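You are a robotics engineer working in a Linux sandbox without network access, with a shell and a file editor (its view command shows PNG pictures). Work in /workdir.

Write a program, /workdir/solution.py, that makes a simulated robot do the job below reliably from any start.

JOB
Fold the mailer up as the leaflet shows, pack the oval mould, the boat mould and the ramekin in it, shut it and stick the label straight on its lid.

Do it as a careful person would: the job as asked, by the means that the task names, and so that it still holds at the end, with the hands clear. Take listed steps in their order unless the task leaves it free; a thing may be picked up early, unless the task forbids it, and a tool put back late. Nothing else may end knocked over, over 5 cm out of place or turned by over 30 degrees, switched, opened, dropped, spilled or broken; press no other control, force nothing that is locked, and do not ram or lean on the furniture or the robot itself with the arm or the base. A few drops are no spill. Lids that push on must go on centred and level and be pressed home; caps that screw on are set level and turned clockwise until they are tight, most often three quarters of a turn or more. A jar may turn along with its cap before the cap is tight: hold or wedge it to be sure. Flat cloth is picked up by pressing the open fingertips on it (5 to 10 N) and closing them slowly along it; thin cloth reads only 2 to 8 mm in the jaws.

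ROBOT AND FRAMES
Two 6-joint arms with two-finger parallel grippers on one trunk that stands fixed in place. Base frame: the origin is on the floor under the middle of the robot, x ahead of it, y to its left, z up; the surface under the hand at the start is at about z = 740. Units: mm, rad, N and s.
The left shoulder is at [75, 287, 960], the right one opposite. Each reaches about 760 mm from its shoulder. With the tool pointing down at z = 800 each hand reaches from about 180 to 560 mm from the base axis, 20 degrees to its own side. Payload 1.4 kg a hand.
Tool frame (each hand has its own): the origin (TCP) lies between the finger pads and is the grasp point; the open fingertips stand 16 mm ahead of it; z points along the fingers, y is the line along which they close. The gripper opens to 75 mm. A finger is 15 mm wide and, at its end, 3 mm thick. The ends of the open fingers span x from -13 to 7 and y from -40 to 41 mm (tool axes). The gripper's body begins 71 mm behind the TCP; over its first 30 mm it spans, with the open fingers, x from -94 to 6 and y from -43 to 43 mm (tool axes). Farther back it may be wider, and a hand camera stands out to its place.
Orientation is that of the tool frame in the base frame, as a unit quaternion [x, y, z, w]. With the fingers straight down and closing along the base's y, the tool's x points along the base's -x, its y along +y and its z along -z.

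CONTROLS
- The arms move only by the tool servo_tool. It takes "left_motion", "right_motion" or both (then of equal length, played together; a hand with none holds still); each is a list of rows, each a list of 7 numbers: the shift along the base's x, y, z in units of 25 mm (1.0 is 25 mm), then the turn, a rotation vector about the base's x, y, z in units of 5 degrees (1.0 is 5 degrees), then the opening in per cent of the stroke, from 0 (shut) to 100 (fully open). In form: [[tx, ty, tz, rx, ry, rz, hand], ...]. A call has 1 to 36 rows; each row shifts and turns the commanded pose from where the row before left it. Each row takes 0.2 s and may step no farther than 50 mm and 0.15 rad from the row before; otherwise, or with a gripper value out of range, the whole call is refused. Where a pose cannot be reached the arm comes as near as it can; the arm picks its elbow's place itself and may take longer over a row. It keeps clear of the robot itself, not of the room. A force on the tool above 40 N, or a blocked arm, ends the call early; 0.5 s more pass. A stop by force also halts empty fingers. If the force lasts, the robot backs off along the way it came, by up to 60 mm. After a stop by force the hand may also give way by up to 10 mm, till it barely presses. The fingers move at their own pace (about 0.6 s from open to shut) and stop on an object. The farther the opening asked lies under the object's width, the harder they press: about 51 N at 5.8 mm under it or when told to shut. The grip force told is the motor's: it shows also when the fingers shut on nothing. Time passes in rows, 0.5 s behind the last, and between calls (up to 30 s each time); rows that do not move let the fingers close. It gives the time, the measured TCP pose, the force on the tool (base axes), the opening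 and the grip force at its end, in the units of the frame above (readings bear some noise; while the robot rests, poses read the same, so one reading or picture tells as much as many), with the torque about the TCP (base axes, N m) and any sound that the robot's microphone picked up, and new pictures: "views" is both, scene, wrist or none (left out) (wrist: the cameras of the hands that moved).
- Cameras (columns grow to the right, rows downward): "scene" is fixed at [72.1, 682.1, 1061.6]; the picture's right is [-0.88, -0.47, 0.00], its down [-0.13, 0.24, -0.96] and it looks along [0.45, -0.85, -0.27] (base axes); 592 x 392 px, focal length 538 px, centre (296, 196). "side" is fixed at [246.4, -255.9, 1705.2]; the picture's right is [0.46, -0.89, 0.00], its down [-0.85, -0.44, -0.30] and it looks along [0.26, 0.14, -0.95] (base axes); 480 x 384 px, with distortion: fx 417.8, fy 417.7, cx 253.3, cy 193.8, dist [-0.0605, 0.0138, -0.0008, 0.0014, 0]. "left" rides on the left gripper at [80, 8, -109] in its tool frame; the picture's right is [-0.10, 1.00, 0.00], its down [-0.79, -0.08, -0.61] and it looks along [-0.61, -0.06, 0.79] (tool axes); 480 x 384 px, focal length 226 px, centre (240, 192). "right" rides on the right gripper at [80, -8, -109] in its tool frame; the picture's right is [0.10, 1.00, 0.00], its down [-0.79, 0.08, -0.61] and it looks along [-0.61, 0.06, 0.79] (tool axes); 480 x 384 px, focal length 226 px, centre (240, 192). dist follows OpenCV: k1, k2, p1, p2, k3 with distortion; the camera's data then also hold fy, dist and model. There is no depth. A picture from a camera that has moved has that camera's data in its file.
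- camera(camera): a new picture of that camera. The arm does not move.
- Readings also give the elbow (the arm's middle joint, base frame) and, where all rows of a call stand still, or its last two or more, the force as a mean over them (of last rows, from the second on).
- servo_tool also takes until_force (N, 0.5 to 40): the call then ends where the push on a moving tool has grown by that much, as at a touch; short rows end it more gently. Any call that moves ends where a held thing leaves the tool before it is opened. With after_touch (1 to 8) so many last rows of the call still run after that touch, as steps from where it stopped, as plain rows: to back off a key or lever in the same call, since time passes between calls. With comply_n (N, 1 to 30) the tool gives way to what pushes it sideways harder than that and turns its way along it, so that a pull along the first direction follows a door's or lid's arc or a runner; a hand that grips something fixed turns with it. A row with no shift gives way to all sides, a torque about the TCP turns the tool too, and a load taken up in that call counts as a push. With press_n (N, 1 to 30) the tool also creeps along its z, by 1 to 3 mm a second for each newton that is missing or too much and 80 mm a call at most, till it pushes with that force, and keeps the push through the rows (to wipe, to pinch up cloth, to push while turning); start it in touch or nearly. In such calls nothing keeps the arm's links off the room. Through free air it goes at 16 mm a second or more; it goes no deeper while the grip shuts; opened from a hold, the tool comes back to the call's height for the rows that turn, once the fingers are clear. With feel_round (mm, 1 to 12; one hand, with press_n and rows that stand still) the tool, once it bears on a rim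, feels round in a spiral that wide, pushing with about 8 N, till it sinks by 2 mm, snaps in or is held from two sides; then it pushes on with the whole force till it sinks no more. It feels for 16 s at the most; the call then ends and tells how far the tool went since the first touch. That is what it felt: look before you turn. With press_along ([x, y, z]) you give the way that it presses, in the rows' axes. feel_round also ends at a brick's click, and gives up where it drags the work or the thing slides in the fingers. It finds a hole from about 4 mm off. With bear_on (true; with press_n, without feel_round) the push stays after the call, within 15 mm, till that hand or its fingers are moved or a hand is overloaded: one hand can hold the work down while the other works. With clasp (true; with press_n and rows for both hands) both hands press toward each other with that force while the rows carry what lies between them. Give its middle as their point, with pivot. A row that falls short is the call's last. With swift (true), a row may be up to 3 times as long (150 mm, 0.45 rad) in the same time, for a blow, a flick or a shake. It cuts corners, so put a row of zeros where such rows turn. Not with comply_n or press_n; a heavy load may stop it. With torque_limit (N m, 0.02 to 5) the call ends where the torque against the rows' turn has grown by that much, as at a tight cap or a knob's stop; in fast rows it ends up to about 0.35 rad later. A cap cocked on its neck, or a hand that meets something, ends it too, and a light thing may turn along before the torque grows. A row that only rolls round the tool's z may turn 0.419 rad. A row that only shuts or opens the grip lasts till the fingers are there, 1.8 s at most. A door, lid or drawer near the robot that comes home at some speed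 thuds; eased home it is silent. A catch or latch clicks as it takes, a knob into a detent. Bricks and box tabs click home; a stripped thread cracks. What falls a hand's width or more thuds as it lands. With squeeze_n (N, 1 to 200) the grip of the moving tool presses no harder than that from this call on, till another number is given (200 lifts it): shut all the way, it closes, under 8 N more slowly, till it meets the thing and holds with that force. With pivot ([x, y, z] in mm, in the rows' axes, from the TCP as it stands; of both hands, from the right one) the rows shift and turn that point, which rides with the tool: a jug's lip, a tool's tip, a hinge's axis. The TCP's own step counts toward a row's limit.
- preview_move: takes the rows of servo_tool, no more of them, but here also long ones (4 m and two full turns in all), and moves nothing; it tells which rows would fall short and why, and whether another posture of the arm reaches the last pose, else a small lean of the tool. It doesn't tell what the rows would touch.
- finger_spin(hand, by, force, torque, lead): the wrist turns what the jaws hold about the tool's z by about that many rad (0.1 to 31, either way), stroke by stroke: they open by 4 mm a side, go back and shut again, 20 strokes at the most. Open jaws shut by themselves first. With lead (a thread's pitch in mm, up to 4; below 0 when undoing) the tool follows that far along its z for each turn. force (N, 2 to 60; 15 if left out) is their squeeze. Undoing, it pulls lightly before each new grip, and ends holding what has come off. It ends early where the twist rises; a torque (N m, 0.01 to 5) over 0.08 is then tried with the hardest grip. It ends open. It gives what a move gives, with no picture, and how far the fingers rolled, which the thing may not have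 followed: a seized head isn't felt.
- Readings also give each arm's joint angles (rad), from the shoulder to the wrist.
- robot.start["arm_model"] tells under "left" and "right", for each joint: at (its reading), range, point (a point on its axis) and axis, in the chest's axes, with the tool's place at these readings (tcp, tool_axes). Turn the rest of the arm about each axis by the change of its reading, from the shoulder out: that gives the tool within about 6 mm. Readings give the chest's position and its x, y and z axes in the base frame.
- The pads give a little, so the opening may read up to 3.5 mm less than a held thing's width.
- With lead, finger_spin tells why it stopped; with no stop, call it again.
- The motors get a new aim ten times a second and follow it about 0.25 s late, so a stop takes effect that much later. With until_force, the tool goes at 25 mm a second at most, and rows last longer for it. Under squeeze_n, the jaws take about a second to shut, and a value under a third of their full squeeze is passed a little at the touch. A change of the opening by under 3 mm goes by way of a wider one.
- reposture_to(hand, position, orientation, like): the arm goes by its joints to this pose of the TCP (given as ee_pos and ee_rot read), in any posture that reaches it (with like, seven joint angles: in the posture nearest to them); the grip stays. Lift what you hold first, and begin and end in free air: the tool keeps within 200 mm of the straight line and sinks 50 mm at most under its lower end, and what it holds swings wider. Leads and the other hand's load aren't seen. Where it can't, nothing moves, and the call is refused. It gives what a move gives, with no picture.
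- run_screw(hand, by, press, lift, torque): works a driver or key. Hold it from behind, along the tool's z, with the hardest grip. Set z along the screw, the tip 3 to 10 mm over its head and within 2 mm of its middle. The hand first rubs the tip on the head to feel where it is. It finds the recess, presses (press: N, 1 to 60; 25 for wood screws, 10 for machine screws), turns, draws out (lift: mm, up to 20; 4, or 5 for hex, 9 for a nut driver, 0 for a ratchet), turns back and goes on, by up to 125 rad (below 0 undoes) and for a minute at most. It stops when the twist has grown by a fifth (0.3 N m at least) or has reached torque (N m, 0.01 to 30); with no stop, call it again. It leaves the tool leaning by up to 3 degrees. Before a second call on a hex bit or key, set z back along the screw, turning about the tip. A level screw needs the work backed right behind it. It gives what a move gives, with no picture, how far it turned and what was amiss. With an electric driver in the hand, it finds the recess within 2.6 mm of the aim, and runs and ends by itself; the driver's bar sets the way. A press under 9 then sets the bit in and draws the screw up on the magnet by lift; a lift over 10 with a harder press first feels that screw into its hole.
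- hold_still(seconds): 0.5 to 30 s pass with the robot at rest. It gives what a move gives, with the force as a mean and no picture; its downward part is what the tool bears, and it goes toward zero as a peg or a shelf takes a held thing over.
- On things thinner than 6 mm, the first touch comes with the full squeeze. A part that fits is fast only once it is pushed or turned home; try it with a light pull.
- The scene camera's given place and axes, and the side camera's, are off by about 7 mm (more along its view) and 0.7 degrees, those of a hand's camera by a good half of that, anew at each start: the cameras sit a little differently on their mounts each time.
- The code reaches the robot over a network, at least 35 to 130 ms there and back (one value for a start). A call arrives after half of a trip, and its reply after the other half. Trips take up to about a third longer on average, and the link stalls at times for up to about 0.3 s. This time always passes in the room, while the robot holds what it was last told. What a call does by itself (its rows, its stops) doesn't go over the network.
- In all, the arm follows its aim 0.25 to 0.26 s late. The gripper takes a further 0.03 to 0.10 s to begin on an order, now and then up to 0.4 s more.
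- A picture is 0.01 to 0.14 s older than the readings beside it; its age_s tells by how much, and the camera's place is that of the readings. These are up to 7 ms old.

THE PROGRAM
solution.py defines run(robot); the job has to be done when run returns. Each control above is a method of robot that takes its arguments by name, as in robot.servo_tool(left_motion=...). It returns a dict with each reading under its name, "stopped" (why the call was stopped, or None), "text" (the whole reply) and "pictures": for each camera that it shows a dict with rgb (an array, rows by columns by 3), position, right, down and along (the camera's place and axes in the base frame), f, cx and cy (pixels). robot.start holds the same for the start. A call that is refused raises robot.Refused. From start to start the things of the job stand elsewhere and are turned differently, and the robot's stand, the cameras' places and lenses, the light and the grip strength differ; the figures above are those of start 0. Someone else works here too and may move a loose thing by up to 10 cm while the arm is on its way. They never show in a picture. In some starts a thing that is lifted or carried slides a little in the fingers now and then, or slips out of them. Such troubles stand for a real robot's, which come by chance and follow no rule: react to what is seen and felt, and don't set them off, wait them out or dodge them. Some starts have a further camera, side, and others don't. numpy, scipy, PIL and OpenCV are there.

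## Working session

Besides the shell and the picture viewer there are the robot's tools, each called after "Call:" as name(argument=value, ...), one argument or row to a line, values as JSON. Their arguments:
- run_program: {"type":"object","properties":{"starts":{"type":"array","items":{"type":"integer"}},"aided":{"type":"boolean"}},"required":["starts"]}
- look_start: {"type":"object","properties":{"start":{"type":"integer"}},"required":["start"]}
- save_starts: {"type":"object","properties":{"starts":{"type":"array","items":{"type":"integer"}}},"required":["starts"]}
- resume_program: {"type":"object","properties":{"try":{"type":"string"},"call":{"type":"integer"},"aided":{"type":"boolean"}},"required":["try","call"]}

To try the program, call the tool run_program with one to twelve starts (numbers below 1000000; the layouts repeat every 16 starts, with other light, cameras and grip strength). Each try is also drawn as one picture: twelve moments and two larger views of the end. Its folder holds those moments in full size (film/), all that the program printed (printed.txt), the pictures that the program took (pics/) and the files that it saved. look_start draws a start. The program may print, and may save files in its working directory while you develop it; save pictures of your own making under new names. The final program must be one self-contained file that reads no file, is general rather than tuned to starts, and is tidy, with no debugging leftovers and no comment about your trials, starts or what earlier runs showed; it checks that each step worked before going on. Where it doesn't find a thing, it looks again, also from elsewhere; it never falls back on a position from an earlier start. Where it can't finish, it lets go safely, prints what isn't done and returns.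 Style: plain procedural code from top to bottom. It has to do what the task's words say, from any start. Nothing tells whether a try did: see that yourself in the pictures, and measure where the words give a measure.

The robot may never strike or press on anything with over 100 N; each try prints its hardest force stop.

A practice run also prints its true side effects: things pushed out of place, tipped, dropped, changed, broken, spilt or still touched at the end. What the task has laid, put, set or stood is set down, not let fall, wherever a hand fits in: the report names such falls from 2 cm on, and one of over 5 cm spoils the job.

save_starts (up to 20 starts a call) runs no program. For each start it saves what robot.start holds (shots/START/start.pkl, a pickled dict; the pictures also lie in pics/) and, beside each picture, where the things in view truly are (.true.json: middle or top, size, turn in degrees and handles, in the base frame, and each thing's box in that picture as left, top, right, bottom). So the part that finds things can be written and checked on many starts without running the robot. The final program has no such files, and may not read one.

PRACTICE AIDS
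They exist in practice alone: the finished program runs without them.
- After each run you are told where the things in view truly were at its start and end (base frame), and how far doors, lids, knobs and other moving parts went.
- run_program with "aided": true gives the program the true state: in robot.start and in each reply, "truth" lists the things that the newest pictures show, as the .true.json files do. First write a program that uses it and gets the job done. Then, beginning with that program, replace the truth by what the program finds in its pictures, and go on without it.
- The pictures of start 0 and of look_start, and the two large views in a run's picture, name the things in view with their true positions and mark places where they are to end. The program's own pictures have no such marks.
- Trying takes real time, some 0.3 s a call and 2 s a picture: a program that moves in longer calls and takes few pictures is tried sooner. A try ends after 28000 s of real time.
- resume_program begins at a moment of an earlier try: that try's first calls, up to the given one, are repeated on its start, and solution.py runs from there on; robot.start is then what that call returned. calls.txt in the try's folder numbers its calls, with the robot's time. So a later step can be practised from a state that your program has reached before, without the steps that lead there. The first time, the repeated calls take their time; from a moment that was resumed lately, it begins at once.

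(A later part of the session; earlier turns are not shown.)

```bash
cd /workdir && cat kin.py vis.py cal.py
```

```text
import numpy as np
from scipy.spatial.transform import Rotation as Rot
SIDE={'left':1,'right':-1}
LO=np.array([-2.583,-1.535,0.035,-1.535,0.035,-2.059]); HI=np.array([3.019,2.059,3.054,1.535,3.106,2.059])
Q0=np.array([0,0,np.pi/2,0,np.pi/2,0])
def rotv(v):
    a=np.sqrt(v[0]*v[0]+v[1]*v[1]+v[2]*v[2])
    if a<1e-12: return np.eye(3)
    x,y,z=v[0]/a,v[1]/a,v[2]/a; K=np.array([[0,-z,y],[z,0,-x],[-y,x,0]])
    return np.eye(3)+np.sin(a)*K+(1-np.cos(a))*K@K
def logr(R): return Rot.from_matrix(R).as_rotvec()
def pose(R,p):
    T=np.eye(4);T[:3,:3]=R;T[:3,3]=p;return T
def inv(T): return pose(T[:3,:3].T,-T[:3,:3].T@T[:3,3])
def fk(h,q):
    s=SIDE[h]
    P=np.array([[60,0,919.],[80,0,960],[80,0,1224],[325,0,1284],[399,0,1284],[434.3,0,1284]])+[0,300*s,0]
    A=np.array([[0,0,-s],[0,1,0],[0,1,0],[0,1,0],[0,0,s],[-s,0,0.]])
    R=np.eye(3);t=np.zeros(3);Pw=[];Aw=[]
    for j in range(6):
        Pw.append(R@P[j]+t);Aw.append(R@A[j])
        r=rotv(A[j]*(q[j]-Q0[j])); t=t+R@(P[j]-r@P[j]); R=R@r
    T=pose(R@np.array([[0,0,1],[0,1,0],[-1,0,0.]]),R@np.array([565.3,300*s,1240])+t)
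    return T,np.array(Pw),np.array(Aw)
def jac(T,P,A): return np.vstack([np.cross(A,T[:3,3]-P).T,A.T])
def ik(h,Tg,q=None,n=60):
    q=np.array([0.5,0.5,1.2,1.0,1.57,0.]) if q is None else np.array(q,float)
    W=np.array([1,1,1,200,200,200.])
    for i in range(n):
        T,P,A=fk(h,q); e=np.r_[Tg[:3,3]-T[:3,3],logr(Tg[:3,:3]@T[:3,:3].T)]*W
        if np.abs(e).max()<0.02: break
        J=jac(T,P,A)*W[:,None]
        d=np.linalg.solve(J.T@J+100*np.eye(6),J.T@e); d*=min(1,0.4/np.abs(d).max())
        q=np.clip(q+d,LO,HI)
    return q,np.linalg.norm(e)
def six(r,h): return np.delete(np.array(r[h+'_joint angles']),2)
def readpose(r,h): return pose(Rot.from_quat(r[h+'_ee_rot']).as_matrix(),r[h+'_ee_pos'])
def campose(c): return pose(np.column_stack([c['right'],c['down'],c['along']]),c['position'])
import numpy as np, cv2
from kin import *
from scipy.ndimage import map_coordinates
THICK=3.0
def _half():
    wing=[(111+44*t-21.8*t*(1-t),77+48*t+21.8*t*(1-t)) for t in np.linspace(0,1,6)]
    return dict(
     outer=('base',88.2,[(-53,88.2),(-53,146.3),(-48.9,146.3),(48.9,146.3),(53,146.3),(53,88.2)],(2,5)),
     top=('outer',146.3,[(-48.9,146.3),(-48.9,153.1),(48.9,153.1),(48.9,146.3)],(1,3)),
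     inner=('top',153.1,[(-48.7,153.1),(-45.8,209),(45.8,209),(48.7,153.1)],(3,)),
     fear=('front',84.8,[(-106.7,84.8),(-105.4,106.5),(-91.2,131.4),(-58,131.4),(-54.5,127),(-54,84.8)],(5,)),
     bear=('back',84.8,[(54,84.8),(54.5,127),(58,131.4),(91.2,131.4),(105.4,106.5),(106.7,84.8)],(5,)),
     wing=('lid',77,wing+[(184.8,125),(201.3,77)],(7,)))
def build():
    corner=[(237.2+22.8*np.sin(t),49.3+22.8*np.cos(t)) for t in np.linspace(0,np.pi/2,5)]
    notch=[(-108.5+12*np.cos(t),12*np.sin(t)) for t in np.linspace(-np.pi/2,np.pi/2,7)]
    P={'base':(None,None,None,[(-51.5,-88.2),(-51.5,88.2),(51.5,88.2),(51.5,-88.2)],(0,1,2,3)),
       'front':('base',(-51.5,0),(0,1,0),[(-51.5,84.8),(-51.5,-84.8),(-108.5,-84.8),*notch,(-108.5,84.8)],(0,1,10)),
       'back':('base',(51.5,0),(0,-1,0),[(51.5,-84.8),(51.5,84.8),(109.1,84.8),(109.1,-84.8)],(0,1,2,3)),
       'lid':('back',(109.1,0),(0,-1,0),[(109.1,-77),(109.1,77),(210,77),(210,-77)],(0,1,2,3)),
       'flap':('lid',(210,0),(0,-1,0),[(210,-72.1),(210,72.1),*corner,*[(x,-y) for x,y in corner[::-1]]],(0,))}
    for tag,s in (('L',1),('R',-1)):
        for n,(par,y,poly,creases) in _half().items():
            P[n+tag]=(par+tag if par in('outer','top') else par,(0,s*y),(s,0,0),[(a,s*b) for a,b in poly],creases)
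    return P
PANELS=build(); NAMES=list(PANELS); IDX={n:i for i,n in enumerate(NAMES)}
POLY=[np.array(PANELS[n][3],float) for n in NAMES]
def frames(ang):
    F=[]
    for n,(par,pt,ax,_,_) in PANELS.items():
        if par is None: F.append(np.eye(4)); continue
        R=rotv(np.array(ax)*np.radians(ang.get(n,0.))); c=np.array([*pt,THICK/2])
        F.append(F[IDX[par]]@pose(R,c-R@c))
    return np.array(F)
def samples(gap=5.0):
    out=[]
    def add(i,poly,creases,sign):
        poly=np.array(poly,float); nxt=np.roll(poly,-1,0); area=np.sum(poly[:,0]*nxt[:,1]-poly[:,1]*nxt[:,0])
        for k,(a,b) in enumerate(zip(poly,nxt)):
            L=np.linalg.norm(b-a); n=max(1,int(L/gap)); d=(b-a)/L; nrm=np.array([d[1],-d[0]])*np.sign(area)*sign
            for t in (np.arange(n)+1)/(n+1): out.append([i,*(a+(b-a)*t),*nrm,k in creases])
    for i,n in enumerate(NAMES): add(i,POLY[i],PANELS[n][4],1)
    for s in (1,-1): add(0,[(-10.6,78.8*s),(10.6,78.8*s),(10.6,83.3*s),(-10.6,83.3*s)],(),-1)
    return np.array(out)
SAMP=samples()
MASKS=[]
for poly in POLY:
    m=np.zeros((800,800),np.uint8); cv2.fillPoly(m,[np.int32(np.round((poly+400)*16))],1,shift=4); MASKS.append(m)
MASKS=np.array(MASKS)
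FOC,CEN=225.7,np.array([239.5,191.5])
def proj(C,P):
    Q=(P-C[:3,3])@C[:3,:3]; return Q[...,:2]/np.maximum(Q[...,2:],1)*FOC+CEN
def rays(C,u): return np.c_[(u-CEN)/FOC,np.ones(len(u))]@C[:3,:3].T
def cast(F,o,d):
    """distance along rays d from o to each panel's mid-plane (inf where it misses)"""
    out=np.full((len(F),len(d)),np.inf)
    for i,T in enumerate(F):
        oo=(o-T[:3,3])@T[:3,:3]; dd=d@T[:3,:3]; t=(THICK/2-oo[2])/np.where(np.abs(dd[:,2])<1e-9,1e-9,dd[:,2])
        p=np.clip(np.round(oo[:2]+dd[:,:2]*t[:,None])+400,0,799).astype(int)
        out[i]=np.where((t>0)&(MASKS[i,p[:,1],p[:,0]]>0),t,np.inf)
    return out
def hand_hulls(w):
    f=np.array([[6,0,17],[6,3,17],[-6,0,17],[-6,3,17],[6,26,-62],[6,0,-62],[-70,0,-62],[-70,22,-62],[-50,12,-33]],float)+[0,w/2,0]
    box=lambda x0,x1,y,z0,z1: np.array([[x,b,z] for x in (x0,x1) for b in(-y,y) for z in (z0,z1)],float)
    return [f,f*[1,-1,1],box(-94,6,max(46,w/2+26),-68,-56),box(-94,6,48,-100,-62),box(-76,-12,32,-230,-100)]
def draw_hulls(mask,C,hulls,val=1):
    for H in hulls:
        Q=(H-C[:3,3])@C[:3,:3]
        near=Q[:,2]<8
        if near.all(): continue
        if near.any():
            a=Q[~near][:,None];b=Q[near][None]; t=(a[...,2]-8)/(a[...,2]-b[...,2]); Q=np.r_[Q[~near],(a+(b-a)*t[...,None]).reshape(-1,3)]
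        u=np.clip(Q[:,:2]/Q[:,2:]*FOC+CEN,-3e4,3e4)
        cv2.fillConvexPoly(mask,cv2.convexHull(np.int32(u)),val)
def edge_points(F,C):
    """model edge samples that show against something that is not card"""
    i=SAMP[:,0].astype(int); T=F[i]; o=C[:3,3]
    up=np.einsum('ij,ij->i',o-T[:,:3,3],T[:,:3,2])>THICK/2
    loc=np.c_[SAMP[:,1:3],up*THICK]; P=np.einsum('ijk,ik->ij',T[:,:3,:3],loc)+T[:,:3,3]
    N=np.einsum('ijk,ik->ij',T[:,:3,:2],SAMP[:,3:5]); u=proj(C,P); t=proj(C,P+np.cross(T[:,:3,2],N))-u
    t/=np.linalg.norm(t,axis=1)[:,None]+1e-9; n=np.c_[-t[:,1],t[:,0]]; across=((proj(C,P+N)-u)*n).sum(1); n*=np.sign(across)[:,None]
    depth=(P-o)@C[:3,2]
    hit=cast(F,o,rays(C,u)); hit[i,np.arange(len(i))]=np.inf
    seen=(hit.min(0)>depth-8)&(depth>15)&(np.abs(across)*depth/FOC>0.12)
    behind=cast(F,o,rays(C,u+n*(1.5+2.5*FOC/np.maximum(depth,15))[:,None])).min(0)
    slot=np.arange(len(i))>=len(i)-10
    return i,loc,u,n,seen,np.isfinite(behind)&~slot,depth
def find_edges(f,u,n,reach):
    s=np.arange(-reach-1.5,reach+1.51,0.5); Q=u[:,None]+n[:,None]*s[None,:,None]
    V=map_coordinates(f,[Q[...,1],Q[...,0]],order=1,mode='nearest'); G=V[:,:-4]-V[:,4:]; k=G.argmax(1); g=G.max(1)
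    w=np.maximum(G-0.6*g[:,None],0)*(np.abs(np.arange(G.shape[1])-k[:,None])<4)
    return (w*s[2:-2]).sum(1)/(w.sum(1)+1e-9),g
def cardness(rgb):
    a=cv2.GaussianBlur(rgb.astype(np.float32),(0,0),0.7); return a[...,0]-0.7*a[...,1]
def rob(r,c): return np.sign(r)*c*np.sqrt(np.log1p((r/c)**2))
def solve(f,x,n=3,eps=1e-3):
    for _ in range(n):
        r=f(x); J=np.array([(f(x+eps*e)-r)/eps for e in np.eye(len(x))]).T
        x=x-np.linalg.solve(J.T@J+1e-9*np.eye(len(x)),J.T@r)
    return x
from core import *
from vis import *
MOUNT={'left':pose(rotv([-0.496,-0.5479,1.6017]),[80.12,7.89,-108.47]),'right':pose(rotv([-0.5337,-0.4839,1.4153]),[79.84,-7.92,-109.5])}
FINGER=np.array([[5,26.6,-61],[5,21.3,-42],[5,12.2,-22],[5,6,-3],[5.5,2.9,16],[5.5,0.1,16],[-3.5,-0.2,16],[-10.7,-1.1,5],[-45.8,1.2,-33]])
FLAT=frames({})
def nudge(T,x): return T@pose(rotv(np.radians(x[:3])),x[3:6])
def planar(x,y,a): return pose(rotv([0,0,np.radians(a)]),[x,y,TABLE])
def heading(B): return np.degrees(np.arctan2(B[1,0],B[0,0]))
def arm_hulls(h):
    T,P,A=fk(h,joints(h)); cube=np.array([[a,b,c] for a in(-1,1) for b in(-1,1) for c in(-1,1)],float)
    out=[at(T,H) for H in hand_hulls(S['r'][h+'_width'])]+[at(T,np.r_[cube*16+[88,0,-118],cube*6+[-20,0,-118]])]
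    return out+[np.r_[P[2]+cube*38,P[3]+cube*38],np.r_[P[3]+cube*35,P[4]+cube*35,P[4]*1.9-P[5]*0.9+cube*30]]
def view_of(h,pic):
    M=S[h].get('mount',MOUNT[h]); C=true_pose(h)@M
    own=np.zeros((384,480),np.uint8); draw_hulls(own,M,hand_hulls(S['r'][h+'_width']))
    mask=cv2.dilate(own,np.ones((9,9) if 'mount' in S[h] else (25,25))); mask[:4]=mask[-4:]=1; mask[:,:4]=mask[:,-4:]=1
    other=np.zeros_like(own); draw_hulls(other,C,arm_hulls(OTHER[h])); mask|=cv2.dilate(other,np.ones((9,9)))
    return dict(h=h,rgb=pic['rgb'],f=cardness(pic['rgb']),mask=mask,q=S[h]['q']+sag(h,S[h]['q']),C=C,width=S['r'][h+'_width'])
def look(robot,h):
    for _ in range(5):
        before=six(S['r'],h); take(robot.hold_still(seconds=0.5))
        if np.abs(six(S['r'],h)-before).max()<0.006: break
    r=robot.camera(camera=h); return view_of(h,r['pictures'][h])
def colours(rgb):
    a=cv2.GaussianBlur(rgb.astype(np.float32),(0,0),0.8)+3
    grey=np.median(a[345:380,170:310].reshape(-1,3),0); a=a*(grey.mean()/grey*[0.98,0.98,1.04])**0.7
    total=a.sum(2); rg=(a[...,0]-a[...,1])/total; gb=(a[...,1]-a[...,2])/total
    return (rg>0.04)&(gb>0.035)&(gb<rg*2.2)&(total>70),(rg<-0.04)&(gb>0)
def fit_mount(h,views):
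    t=np.concatenate([k+(np.arange(n)+1)/(n+1) for k,n in enumerate([4,4,4,5,3,3,3,5])]); k=t.astype(int)
    D=FINGER[k+1]-FINGER[k]; P=FINGER[k]+D*(t-k)[:,None]+[0,37.45,0]
    P=np.r_[P,P*[1,-1,1]]; D=np.r_[D,-D*[1,-1,1]]; M=MOUNT[h]
    d=proj(M,P+D*0.01)-proj(M,P); n=np.c_[-d[:,1],d[:,0]]/np.linalg.norm(d,axis=1)[:,None]
    fs=[cv2.GaussianBlur(v['rgb'].astype(np.float32),(0,0),0.6)@np.float32([0.7,1,-0.7]) for v in views if v['width']>73]
    g=np.arange(-11,11.1,1.); ts=np.stack(np.meshgrid(g,g,g[::2]),-1).reshape(-1,3)
    Q=((P-M[:3,3])@M[:3,:3])[None]-ts[:,None]; U=Q[...,:2]/Q[...,2:]*FOC+CEN; score=0
    for f in fs:
        f=np.log(np.maximum(cv2.GaussianBlur(f,(0,0),0.8),0)+10); s=lambda U:map_coordinates(f,[U[...,1],U[...,0]],order=1)
        score=score+np.clip(s(U+2*n)-s(U-2*n),0,0.5).sum(1)
    x=np.r_[0,0,0,ts[score.argmax()]]
    for reach in (4,3,2,2,2):
        u=proj(nudge(M,x),P); found=[find_edges(-f,u,n,reach) for f in fs]
        off=np.array([o for o,_ in found]); w=np.array([g>12 for _,g in found])/np.sqrt(1+(off/(reach/4))**2)/np.sqrt(len(fs))
        x=solve(lambda x:np.r_[((((proj(nudge(M,x),P)-u)*n).sum(1)-off)*w).ravel(),x*[2,2,2,.2,.2,.2]],x,1)
    return nudge(M,x)
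def blank_distance():
    m=MASKS.max(0); m=cv2.morphologyEx(m,cv2.MORPH_CLOSE,np.ones((5,5)))
    return cv2.distanceTransform(1-m,cv2.DIST_L2,5)-cv2.distanceTransform(m,cv2.DIST_L2,5)
BLANK=blank_distance()
def blank_gap(p): return map_coordinates(BLANK,[p[...,1]+400,p[...,0]+400],order=1,mode='nearest')
def on_plane(C,u,z):
    d=rays(C,u); return C[:3,3]+d*((z-C[2,3])/np.minimum(d[:,2],-0.05))[:,None]
def card_contour(v):
    """pixels where the largest patch of card borders on the green table, and pixels within that patch"""
    card,green=colours(v['rgb']); card=cv2.morphologyEx(np.uint8(card&(v['mask']==0)),cv2.MORPH_OPEN,np.ones((5,5)))
    n,lab,stats,_=cv2.connectedComponentsWithStats(card)
    if n<2 or stats[1:,4].max()<1500: return None
    card=np.uint8(np.isin(lab,1+np.flatnonzero(stats[1:,4]>0.15*stats[1:,4].max())))
    edge=(card>cv2.erode(card,np.ones((3,3))))&(cv2.dilate(np.uint8(green),np.ones((7,7)))>0)&(cv2.dilate(v['mask'],np.ones((5,5)))==0)
    pick=lambda m,n:np.argwhere(m)[:,::-1][::max(1,int(m.sum())//n)].astype(float)
    return pick(edge,150),pick(card>0,60)
def find_blank(v):
    """the flat blank's pose, searched for over the whole table"""
    found=card_contour(v)
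    if found is None or len(found[0])<40: return None
    edge,inside=found; E=on_plane(v['C'],edge,TABLE+THICK)[:,:2]; I=on_plane(v['C'],inside,TABLE+THICK)[:,:2]
    g=np.stack(np.meshgrid(np.arange(200,600,12.),np.arange(-300,230,12.)),-1).reshape(-1,1,2); best=[]
    for a in np.arange(-60,61,6.):
        R=planar(0,0,a)[:2,:2]; cost=np.minimum(np.abs(blank_gap((E[::2]-g)@R)),25).mean(1)+np.clip(blank_gap((I-g)@R),0,25).mean(1)
        best.append((cost.min(),*g[cost.argmin(),0],a))
    fits=[rough_fit(v,planar(*b[1:]),edge) for b in sorted(best)[:4]]
    cost,C=min(fits,key=lambda f:f[0])
    return C if cost<1.5 else None
def rough_fit(v,B,edge,scales=(12,8,6,4,3,2,2)):
    C=inv(B)@v['C']; x=np.zeros(6)
    def gaps(x):
        Cx=nudge(C,x); P=on_plane(Cx,edge,THICK); return blank_gap(P)*FOC/np.linalg.norm(P-Cx[:3,3],axis=1)
    for c in scales:
        for _ in range(2):
            w=1/np.sqrt(1+(gaps(x)/c)**2); x=solve(lambda x:np.r_[gaps(x)*w,x*np.repeat([0.5,0.06],3)*c],x,1,0.05)
    return np.median(np.abs(gaps(x))),nudge(C,x)
def match_edges(v,F,C,reach):
    i,loc,u,n,seen,oncard,_=edge_points(F,C); k=np.clip(np.int32(u),0,[479,383])
    ok=np.flatnonzero(seen&~oncard&(v['mask'][k[:,1],k[:,0]]==0))
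    off,g=find_edges(v['f'],u[ok],n[ok],reach); good=g>6; k=ok[good]
    return i[k],loc[k],u[k]+n[k]*off[good,None],n[k],len(ok)
def edge_gaps(F,C,m):
    T=F[m[0]]; return ((proj(C,np.einsum('ijk,ik->ij',T[:,:3,:3],m[1])+T[:,:3,3])-m[2])*m[3]).sum(1)
def fine_fit(v,C):
    for reach in (5,4,3,2,2):
        m=match_edges(v,FLAT,C,reach); w=1/np.sqrt(1+(edge_gaps(FLAT,C,m)/(reach/4))**2)
        C=nudge(C,solve(lambda x:np.r_[edge_gaps(FLAT,nudge(C,x),m)*w,x*0.1],np.zeros(6),1))
    good=np.abs(edge_gaps(FLAT,C,m))<0.8
    return C,tuple(a[good] for a in m[:4]),good.sum()/max(m[4],1)
def fit_arms(views,B):
    """joint offsets, camera leans and the blank's pose that explain all views together"""
    def unpack(x): return {h:(np.radians(x[3+12*k:9+12*k]),nudge(S[h]['mount'],x[9+12*k:15+12*k])) for k,h in enumerate(HANDS)},planar(*x[:3])
    def cost(x,pixels):
        arms,B=unpack(x); out=[]
        for v in views:
            off,M=arms[v['h']]; T=fk(v['h'],v['q']+off)[0]; C=inv(B)@T@M
            if pixels: out.append(edge_gaps(FLAT,C,v['match'])*3/np.sqrt(len(v['match'][0])))
            out.append(np.r_[at(inv(C),[0,0,0])-at(inv(v['seen']),[0,0,0]),logr(C[:3,:3].T@v['seen'][:3,:3])*150]*(0.15 if pixels else 0.5))
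            out.append((T[:3,3]-fk(v['h'],v['q'])[0][:3,3])/25)
        return np.concatenate(out+[x[3:]/np.tile([2,4,4,5,3,4,.3,.3,.3,.6,.6,.6],2)])
    x=np.r_[B[0,3],B[1,3],heading(B),np.zeros(24)]
    x=solve(lambda x:cost(x,True),solve(lambda x:cost(x,False),x,3),2)
    arms,B=unpack(x)
    for v in views: v['rms']=np.sqrt(np.mean(edge_gaps(FLAT,inv(B)@fk(v['h'],v['q']+arms[v['h']][0])[0]@arms[v['h']][1],v['match'])**2))
    return arms,B
def gaze(h,az,tilt,roll,target,dist):
    """tool pose whose camera has the target in the free part of its picture"""
    T=tool(az,tilt,roll,[0,0,0]); C=T@MOUNT[h]; d=C[:3,:3]@[0,-0.36,0.93]
    return shifted(T,np.array(target)-d*dist-C[:3,3])
def rest(h): return tool(-20*SIDE[h],15,0,[330,230*SIDE[h],930])
def measure_blank(v,B=None):
    C=None
    if B is not None:
        found=card_contour(v)
        if found is not None and len(found[0])>30:
            cost,C=rough_fit(v,B,found[0]); C=C if cost<1.5 else None
    C=find_blank(v) if C is None else C
    if C is None: return False
    v['seen'],v['match'],share=fine_fit(v,C); v['share']=share
    return share>0.45 and len(v['match'][0])>50
def flatten(B): return planar(B[0,3],B[1,3],heading(B))
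def calibrate(robot):
    views=[]; every=[]
    for x,y,z,tilt in ((275,200,1000,-2),(400,210,990,16),(330,120,960,10)):
        if views and y<150: break
        play(robot,{h:track(h,[tool(-8*SIDE[h],tilt,0,[x,SIDE[h]*y-40,z])],grip=75,step=40,still=2) for h in HANDS})
        for h in HANDS:
            v=look(robot,h); every.append(v)
            if measure_blank(v): views.append(v)
    if not views: return False
    for h in HANDS: S[h]['mount']=fit_mount(h,[v for v in every if v['h']==h])
    arms,B=fit_arms(views,flatten(views[0]['C']@inv(views[0]['seen'])))
    for h in HANDS: S[h]['off']=arms[h][0]; S[h]['aim']=true_pose(h)
    for h in HANDS:
        s=SIDE[h]; az=np.degrees(np.arctan2(B[1,3]-300*s,B[0,3]-60)); o=OTHER[h]
        for k,(da,tilt,roll,y,dist) in enumerate([(0,30,0,30,260),(-25,40,-65,60,230),(-20,20,20,70,240),(25,25,50,0,250)]):
            T=gaze(h,az+da*s,tilt,roll*s,at(B,[20,y*s,0]),dist)
            T=shifted(T,[0,0,max(0,TABLE+75-at(T,TIP)[2])])
            if ik(h,T,joints(h))[1]>3: print('skip',h,k); continue
            tracks={h:track(h,[T],step=40,rstep=0.13,still=2)}
            if k==0: tracks[o]=track(o,[shifted(rest(o),[0,-60*s+B[1,3]/2,0])],step=40,rstep=0.13)
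            play(robot,tracks); v=look(robot,h); every.append(v)
            if measure_blank(v,B): views.append(v)
    for h in HANDS: S[h]['mount']=fit_mount(h,[v for v in every if v['h']==h])
    arms,B=fit_arms(views,B)
    for h in HANDS: S[h]['off'],S[h]['mount']=arms[h]; S[h]['aim']=true_pose(h)
    S['box']=B
    for v in every: v['C']=fk(v['h'],v['q']+S[v['h']]['off'])[0]@S[v['h']]['mount']
    S['views']=every
    print('cal',len(every),[(v['h'][0],len(v['match'][0]),round(float(v['share']),2),round(float(v['rms']),1)) for v in views],B[:2,3].round(1),round(heading(B),1),*[np.degrees(S[h]['off']).round(1) for h in HANDS])
    return True
```

```bash
cd /workdir && cat find.py room.py label.py
```

```text
from cal import *
MOULDS={'oval':(40.5,27,19),'boat':(41,17,17),'ramekin':(26,26,22)}
CELL=3.0
GRID=np.stack(np.meshgrid(np.arange(130,860,CELL),np.arange(-680,560,CELL),indexing='ij'),-1)
def chroma(rgb):
    a=cv2.GaussianBlur(rgb.astype(np.float32),(0,0),0.8)+3
    grey=np.median(a[345:380,170:310].reshape(-1,3),0); a=a*(grey.mean()/grey*[0.98,0.98,1.04])**0.7
    total=a.sum(2); return (a[...,0]-a[...,1])/total,(a[...,1]-a[...,2])/total,total
def tinted(v):
    if 'grey' not in v:
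        rg,gb,total=chroma(v['rgb']); green=(rg<-0.035)&(gb>0.015)
        v.update(grey=np.clip((0.075-gb-0.5*np.abs(rg))/0.065,0,1),green=green,light=total/np.median(total[green] if green.any() else total))
    return v
def from_above(v,image,z,outside=0):
    P=np.dstack([GRID,np.full(GRID.shape[:2],z)]); u=proj(v['C'],P).astype(np.float32)
    return cv2.remap(np.where(v['mask']>0,outside,image).astype(np.float32),u[...,0],u[...,1],cv2.INTER_LINEAR,borderValue=outside)
def on_grid(image,p): return map_coordinates(image,np.moveaxis((p[...,:2]-GRID[0,0])/CELL,-1,0),order=1,mode='nearest')
def find_table(views):
    """the frame of the table's front right corner"""
    front=[]; right=[]
    for v in map(tinted,views):
        top=cv2.morphologyEx(np.float32(v['green']),cv2.MORPH_OPEN,np.ones((5,5))); soft=cv2.GaussianBlur(top,(0,0),2)
        rim=(top>cv2.erode(top,np.ones((3,3))))&(cv2.dilate(v['mask'],np.ones((7,7)))==0)&(cv2.dilate(v['grey'],np.ones((7,7)))>0.5)
        u=np.argwhere(rim)[:,::-1]; n=np.c_[cv2.Sobel(soft,-1,1,0)[rim],cv2.Sobel(soft,-1,0,1)[rim]]; n/=np.linalg.norm(n,axis=1)[:,None]+1e-6
        p=on_plane(v['C'],u,TABLE); d=on_plane(v['C'],u+np.c_[-n[:,1],n[:,0]],TABLE)-p; d/=np.linalg.norm(d,axis=1)[:,None]+1e-6
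        low=on_plane(v['C'],u,TABLE-25); near=np.linalg.norm(p-v['C'][:3,3],axis=1)<650
        front.append(np.where(low[:,:1]>p[:,:1],low,p)[near&(d[:,1]<-0.9),:2]); right.append(p[near&(d[:,0]>0.9)&(p[:,1]<-250),:2])
    front=np.concatenate(front); right=np.concatenate(right)
    if len(front)<100 or len(right)<30: return None
    def peak(x):
        g=np.arange(x.min(),x.max()+1); votes=np.exp(-((x[:,None]-g)/3)**2).sum(0); return votes.max(),g[votes.argmax()]
    (_,x),a=max((peak(front[::3]@planar(0,0,a)[:2,0]),a) for a in np.arange(-5,5.1,0.25))
    R=planar(0,0,a)[:2,:2]
    return planar(*R@[x,peak(right@R[:,1])[1]],a)
def bare_map(views,B):
    """for each place the distance from anything but bare table and the flat blank"""
    votes=total=0
    for v in map(tinted,views):
        d=np.linalg.norm(GRID-v['C'][:2,3],axis=-1); weight=from_above(v,np.ones_like(v['grey']),TABLE)/(1+(d/(v['C'][2,3]-TABLE))**2)**3
        votes=votes+weight*from_above(v,v['green'],TABLE); total=total+weight
    card=blank_gap((GRID-B[:2,3])@B[:2,:2])<8
    bare=cv2.morphologyEx(np.uint8((votes>0.5*total)&(total>1e-3)|card),cv2.MORPH_CLOSE,cv2.getStructuringElement(cv2.MORPH_ELLIPSE,(11,11)))
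    return cv2.distanceTransform(bare,cv2.DIST_L2,5)*CELL
def mould_points(name):
    """the rim, and the ramekin's foot; a tin's outside mirrors the table and does not show"""
    a,b,h=MOULDS[name]; t=np.linspace(0,2*np.pi,72,endpoint=False); rim=np.c_[a*np.cos(t),b*np.sin(t),h+0*t]
    return np.r_[rim,rim*[0.93,0.93,0]] if name=='ramekin' else rim
def fit_mould(v,name,B,reaches=(7,5,3,2,2)):
    """match a mould's outline to the picture; gives its pose and the share of the outline that fits"""
    t=np.linspace(0,2*np.pi,48,endpoint=False); n=np.c_[np.cos(t),np.sin(t)]; M=mould_points(name); C=v['C']
    moved=lambda x:B@pose(rotv([0,0,np.radians(x[2])]),[x[0],x[1],0]); x=np.zeros(4)
    for reach in reaches:
        P=M[(proj(C,at(moved(x),M))@n.T).argmax(0)]; u=proj(C,at(moved(x),P))+n*(0.7+x[3]); k=np.clip(np.int32(u),0,[479,383])
        off,g=find_edges(v['grey'],u,n,reach); ok=(g>0.25)&(v['mask'][k[:,1],k[:,0]]==0)
        gaps=lambda x:((proj(C,at(moved(x),P))-u)*n).sum(1)+0.7+x[3]-off
        w=ok/np.sqrt(1+(gaps(x)/(reach/3))**2); x=solve(lambda x:np.r_[gaps(x)*w,x*[0.03,0.03,0.02,6]],x,1,0.01)
    inside=map_coordinates(v['grey'],(u-n*3).T[::-1],order=1,mode='nearest')
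    return moved(x),np.mean(ok*inside*np.exp(-(gaps(x)*np.linalg.norm(B[:3,3]-C[:3,3])/FOC/1.6)**2))
def find_mould(v,name,near=None,most=130):
    """the place in this view that looks most like the mould, and how well it does"""
    a,b,h=MOULDS[name]; grey=from_above(tinted(v),v['grey'],TABLE+h-3,0.4); g=np.stack(np.meshgrid(*[np.arange(-18,19)*CELL]*2,indexing='ij'),-1)
    turns=np.arange(-90,90,15) if a>b else [0]; scores=[]
    for t in turns:
        p=g@planar(0,0,t)[:2,:2]; oval=lambda d:np.hypot(p[...,0]/(a+d),p[...,1]/(b+d))<1; ring=oval(11)&~oval(4)
        scores.append(cv2.filter2D(grey,-1,np.float32(oval(-2)/oval(-2).sum()-ring/ring.sum())))
    x,y=np.moveaxis((GRID-S['table'][:2,3])@S['table'][:2,:2],-1,0); ours=(x>5)&(y>10)&(y<800)&((x<390)|(y>650))
    if 'label' in S: ours&=np.abs((GRID-S['label'][:2,3])@S['label'][:2,:2]-[40,0]).max(-1)>68
    for other,B in S['moulds'].items(): ours&=(np.linalg.norm(GRID-B[:2,3],axis=-1)>35)|(other==name)
    score=np.max(scores,0)*ours*(np.linalg.norm(GRID-near[:2],axis=-1)<most if near is not None else 1); found=[(0,None)]
    for _ in range(5):
        i=np.unravel_index(score.argmax(),score.shape)
        if score[i]<0.45: break
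        B=planar(*GRID[i],turns[np.argmax([s[i] for s in scores])]); B,share=fit_mould(v,name,B); score[np.linalg.norm(GRID-GRID[i],axis=-1)<25]=0
        light=np.median(map_coordinates(v['light'],proj(v['C'],at(B,mould_points(name)[:72]*[0.7,0.7,1])).T[::-1],order=1,mode='nearest'))
        found.append((share*on_grid(ours*1.,B[None,:2,3])[0]*(1 if (light<1.15)==(name=='boat') else 0.8),B))
    return max(found,key=lambda f:f[0])
def find_label(v,z=TABLE+75):
    """the label on its feeder: a white oblong on dark blue"""
    rg,gb,total=chroma(v['rgb']); light=tinted(v)['light']; blue=(gb<-0.005)&(light<1.3)
    white=np.uint8(from_above(v,(light>1.6)&(v['grey']>0.5),z)>0.5); blue=from_above(v,blue,z); best=(0,None)
    for c in cv2.findContours(cv2.morphologyEx(cv2.morphologyEx(white,cv2.MORPH_CLOSE,np.ones((5,5))),cv2.MORPH_OPEN,np.ones((7,7))),cv2.RETR_LIST,cv2.CHAIN_APPROX_NONE)[0]:
        (j,i),size,a=cv2.minAreaRect(c); size=(np.array(size)+1)*CELL
        if np.abs(np.sort(size)-[52,76]).max()>14: continue
        B=planar(*GRID[0,0]+np.array([i,j])*CELL,(180-a-90*(size[1]>size[0]))%180-90); B[2,3]=z
        share=on_grid(blue,at(B,[[x,y,0] for x in(5,20,35,50) for y in(-38,38)]+[[52,y,0] for y in(-20,0,20)])).mean()
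        best=max(best,(share,B),key=lambda b:b[0])
    return fit_label(v,best[1]) if best[0]>0.5 else None
def label_outline():
    t=np.linspace(-0.85,0.85,12); o=np.ones(12)
    return np.r_[np.c_[38*t,26*o],np.c_[38*t,-26*o],np.c_[38*o,26*t],np.c_[-38*o,26*t]],np.repeat([[0,1],[0,-1],[1,0],[-1,0]],12,0)
def fit_label(v,B,f=None):
    P,N=[np.c_[a,np.zeros(48)] for a in label_outline()]; C=v['C']; f=v['rgb'][...,2].astype(np.float32) if f is None else f
    moved=lambda x:B@pose(rotv([0,0,np.radians(x[2])]),[x[0],x[1],x[3]]); x=np.zeros(4)
    for reach in (5,4,2,2):
        u=proj(C,at(moved(x),P)); t=proj(C,at(moved(x),P+np.cross([0,0,1],N)))-u; n=np.c_[-t[:,1],t[:,0]]/np.linalg.norm(t,axis=1)[:,None]
        n*=np.sign(((proj(C,at(moved(x),P+N))-u)*n).sum(1))[:,None]; off,g=find_edges(f,u,n,reach); k=np.clip(np.int32(u),0,[479,383]); ok=(g>15)&(v['mask'][k[:,1],k[:,0]]==0)
        gaps=lambda x:((proj(C,at(moved(x),P))-u)*n).sum(1)+0.35-off
        w=ok/np.sqrt(1+(gaps(x)/(reach/3))**2); x=solve(lambda x:np.r_[gaps(x)*w,x*[0.03,0.03,0.03,0.3]],x,1,0.01)
    return moved(x) if np.mean(ok&(np.abs(gaps(x))<1))>0.6 else None
from find import *
def box_gap(p,centre,half):
    d=np.abs(p-centre)-half; return np.linalg.norm(np.maximum(d,0),axis=-1)+np.minimum(d.max(-1),0)
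def balls(h,q,w):
    """centres and radii of balls that stand for the arm; the first six are the fingers' ends"""
    T,P,A=fk(h,q); both=lambda p:[[x,s*y,z,r] for x,y,z,r in p for s in(1,-1)]
    hand=np.array(both([(1,w/2+1,14,3),(-6,w/2+2,-3,9),(-6,w/2+5,-22,12),(-24,w/2+3,-22,11),(-45,w/2+10,-45,16),(-82,w/2+14,-56,14),(-6,w/2+14,-52,14)])+both([(x,34,z,14) for x in(-82,-44,-6) for z in(-74,-90)])
        +[[88,8*SIDE[h],-118,23],[45,4*SIDE[h],-118,8],[-44,0,-135,32],[-44,0,-175,32]]+S[h].get('load',[]))
    arm=[P[4],P[4]+A[4]*40,P[3]+A[3]*12,P[3]-A[3]*12,*[P[3]+(P[2]-P[3])*t for t in(0.25,0.5,0.75,1)]]
    return np.r_[at(T,hand[:,:3]),arm],np.r_[hand[:,3],[38]*len(arm)]
def room_gap(h,q,w,spare=0,parts=False):
    """the arm's least distance from all that stands about; the first balls may be spared the table"""
    c,r=balls(h,q,w); p=at(inv(S['table']),c); gaps=dict(stand=box_gap(c,[0,0,821],[165,435,39])-r,wall=p[:,1]+15-r,table=(box_gap(p,[500,500,-15],[500,500,15])-r)[spare:])
    gaps['leaflet']=np.maximum((398+0.45*p[:,2]-p[:,0])*0.9,p[:,1]-634)-r; gaps['neighbour']=np.maximum(803-p[:,1],p[:,2]-30)-r
    for name,B in S.get('moulds',{}).items():
        a,b,height=MOULDS[name][:3]
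        if name!=S.get('wanted'): gaps[name]=box_gap(at(inv(B),c),0,[a-12,b-12,height-12])-12-r
    if S.get('standing'): p=at(inv(S['box']),c); gaps['box']=np.minimum(box_gap(p,[0,0,30],[55,90,31]),box_gap(p,[54,0,135],[10,125,78]))-r
    if 'label' in S: p=at(inv(S['label']),c); gaps['feeder']=np.minimum(box_gap(p,[45,0,-38],[59,60,38]),box_gap(p,0,[41,29,3]))-r
    return {k:round(float(g.min())) for k,g in gaps.items()} if parts else min(g.min() for g in gaps.values())
def arms_gap(h,q,w,other):
    c,r=balls(h,q,w); return (np.linalg.norm(c[:,None]-other[0],axis=-1)-r[:,None]-other[1]).min()-25
def reach(h,T,seed=None):
    """joint angles for a pose with some travel to spare, or None"""
    for q in ([seed] if seed is not None else [])+[[0.3,0.4,1.0,0.7,1.57,j] for j in(0,1.4,-1.4)]:
        q,e=ik(h,T,q,30)
        if e<0.5:
            read=q-S[h]['off']; return q if np.all((read>LO+0.04)&(read<HI-0.04)) and q[2]>0.42 else None
def margin(h,poses,w):
    least=1e3; q=None
    for T in poses:
        q=reach(h,T,q)
        if q is None: return -1e3
        least=min(least,room_gap(h,q,w,6))
    return least
def between(h,q0,q1):
    n=int(max(np.abs(q1-q0).max()/0.13,np.linalg.norm((fk(h,q0)[0]-fk(h,q1)[0])[:3,3])/35))+1
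    return [q0+(q1-q0)*k/n for k in range(1,n+1)]
DETOURS=sorted(([x,y,z] for x in(0,-50,50,-110,110) for y in(0,-60,60,-130,130) for z in(0,25,60,110,170)),key=np.linalg.norm)
def swing(h,T,grip=None):
    """rows that lead to a pose by turning all joints evenly, with the least detour that keeps the arm clear"""
    w=S[h]['grip'] if grip is None else grip; q0=ik(h,S[h]['aim'],joints(h))[0]; q1=reach(h,T,q0); q1=ik(h,T,q0)[0] if q1 is None else q1
    other=balls(OTHER[h],joints(OTHER[h]),S[OTHER[h]]['grip']); gap=lambda q:min(room_gap(h,q,w),arms_gap(h,q,w,other))
    ends=[(q,gap(q)-3) for q in(q0,q1)]; middle=(q0+q1)/2; best=(-1e9,None)
    for d in DETOURS:
        via=np.clip(ik(h,shifted(fk(h,middle)[0],d),middle,6)[0],LO+0.1,HI-0.1); way=between(h,q0,via)+between(h,via,q1); least=1e9
        for q in way:
            least=min(least,gap(q)-min(18,*[g+20*np.abs(q-end).max() for end,g in ends]))
            if least<best[0]: break
        best=max(best,(least,way),key=lambda b:b[0])
        if least>0: break
    print('swing',h,d,round(best[0]),[round(g) for _,g in ends])
    return [(fk(h,q)[0],w,np.zeros(3)) for q in best[1]+[q1]]
def travel(robot,h,T,grip=None): return play(robot,{h:swing(h,T,grip)})
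from lid import *
from room import *
def thing(n): return [a for a in dev.R[0].known.values() if a['name']==n][0]
def snap(robot,name,cams=(L,R)):
    ims=[robot.camera(camera=c)['pictures'][c]['rgb'][:384] for c in cams]
    cv2.imwrite(f's{dev.R[0].n:03d}_{name}.png',np.hstack(ims)[...,::-1]); a=thing('label'); b=true_box()
    print(name,at(inv(b),a['centre']),'yaw',round(a['yaw']+90-heading(b)),a['tilt'],a['foot_top_z'],{k:v for k,v in a.items() if k not in('name','centre','yaw','tilt','size','foot_top_z','box')},'tip',where(R),where(L),S['r']['right_width'],S['r']['right_ft_force'],b[:2,3])
def pinch_pose(B,x,z,y=0,pitch=36):
    Rm=rotv([0,np.radians(pitch),0])@tool(-30,90,-90,[0,0,0])[:3,:3]; return B@pose(Rm,np.array([x,y,z])-Rm@TIP)
def take_label(robot):
    B=S['label']; play(robot,{R:swing(R,pinch_pose(B,-75,70,10),24)}); go(robot,R,pinch_pose(B,-62,18,8),step=15)
    B=fit_label(look(robot,R),B); print('refit',(inv(S['label'])@B)[:3,3],heading(inv(S['label'])@B)); S['label']=B
    go(robot,R,pinch_pose(B,-44,5),step=10,tol=1.5); go(robot,R,pinch_pose(B,-29,4),step=5,tol=1)
    jaw(robot,R,0)
    go(robot,R,pinch_pose(B,-27,20),pinch_pose(B,-28,45),pinch_pose(B,-40,80),step=6)
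def lay_label(robot):
    B=S['box']@shifted(np.eye(4),[0,-18,61]); arc=lambda a:pinch_pose(B,36-57*cs(a)[0]-8,57*cs(a)[1]+6)
    play(robot,{R:swing(R,shifted(arc(38),[0,0,45]))}); go(robot,R,shifted(arc(38),[0,0,10]),step=12,tol=1); snap(robot,'over'); mark('over')
    go(robot,R,*[arc(a) for a in(38,28,16,4)],step=4); snap(robot,'laid')
    a=(-4,28,90); run_keys(robot,L,key(a,[40,110,130]),key(a,[28,-18,100]),step=20); press(robot,L,a,[26,-18],14,z=60); snap(robot,'press')
    jaw(robot,R,8); snap(robot,'open'); T=S[R]['aim']
    for i in range(1,5): go(robot,R,shifted(T,bv([-6*i,0,0])),step=3); P(where(R),S['r']['right_ft_force'])
    snap(robot,'out'); go(robot,R,shifted(T,bv([-35,-40,50])),step=15)
    run_keys(robot,L,key(a,[26,-18,62]),key(a,[26,10,100]),key((0,40,0),[30,150,130])); snap(robot,'end'); mark('off')
def run(robot):
    robot.camera(camera='side'); fresh(robot,L); fresh(robot,R); sync(); S['table']=S['G']@planar(354,-434,0)
    go(robot,R,shifted(S[R]['aim'],[0,-80,60])); play(robot,{R:swing(R,tool(0,15,0,[430,-300,930]),75),L:swing(L,tool(-90,50,0,[430,190,850]),75)})
    S['label']=find_label(look(robot,R)); print(S['label'][:3,3],at(S['G'],thing('label')['centre'])); take_label(robot); mark('label'); lay_label(robot)
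```

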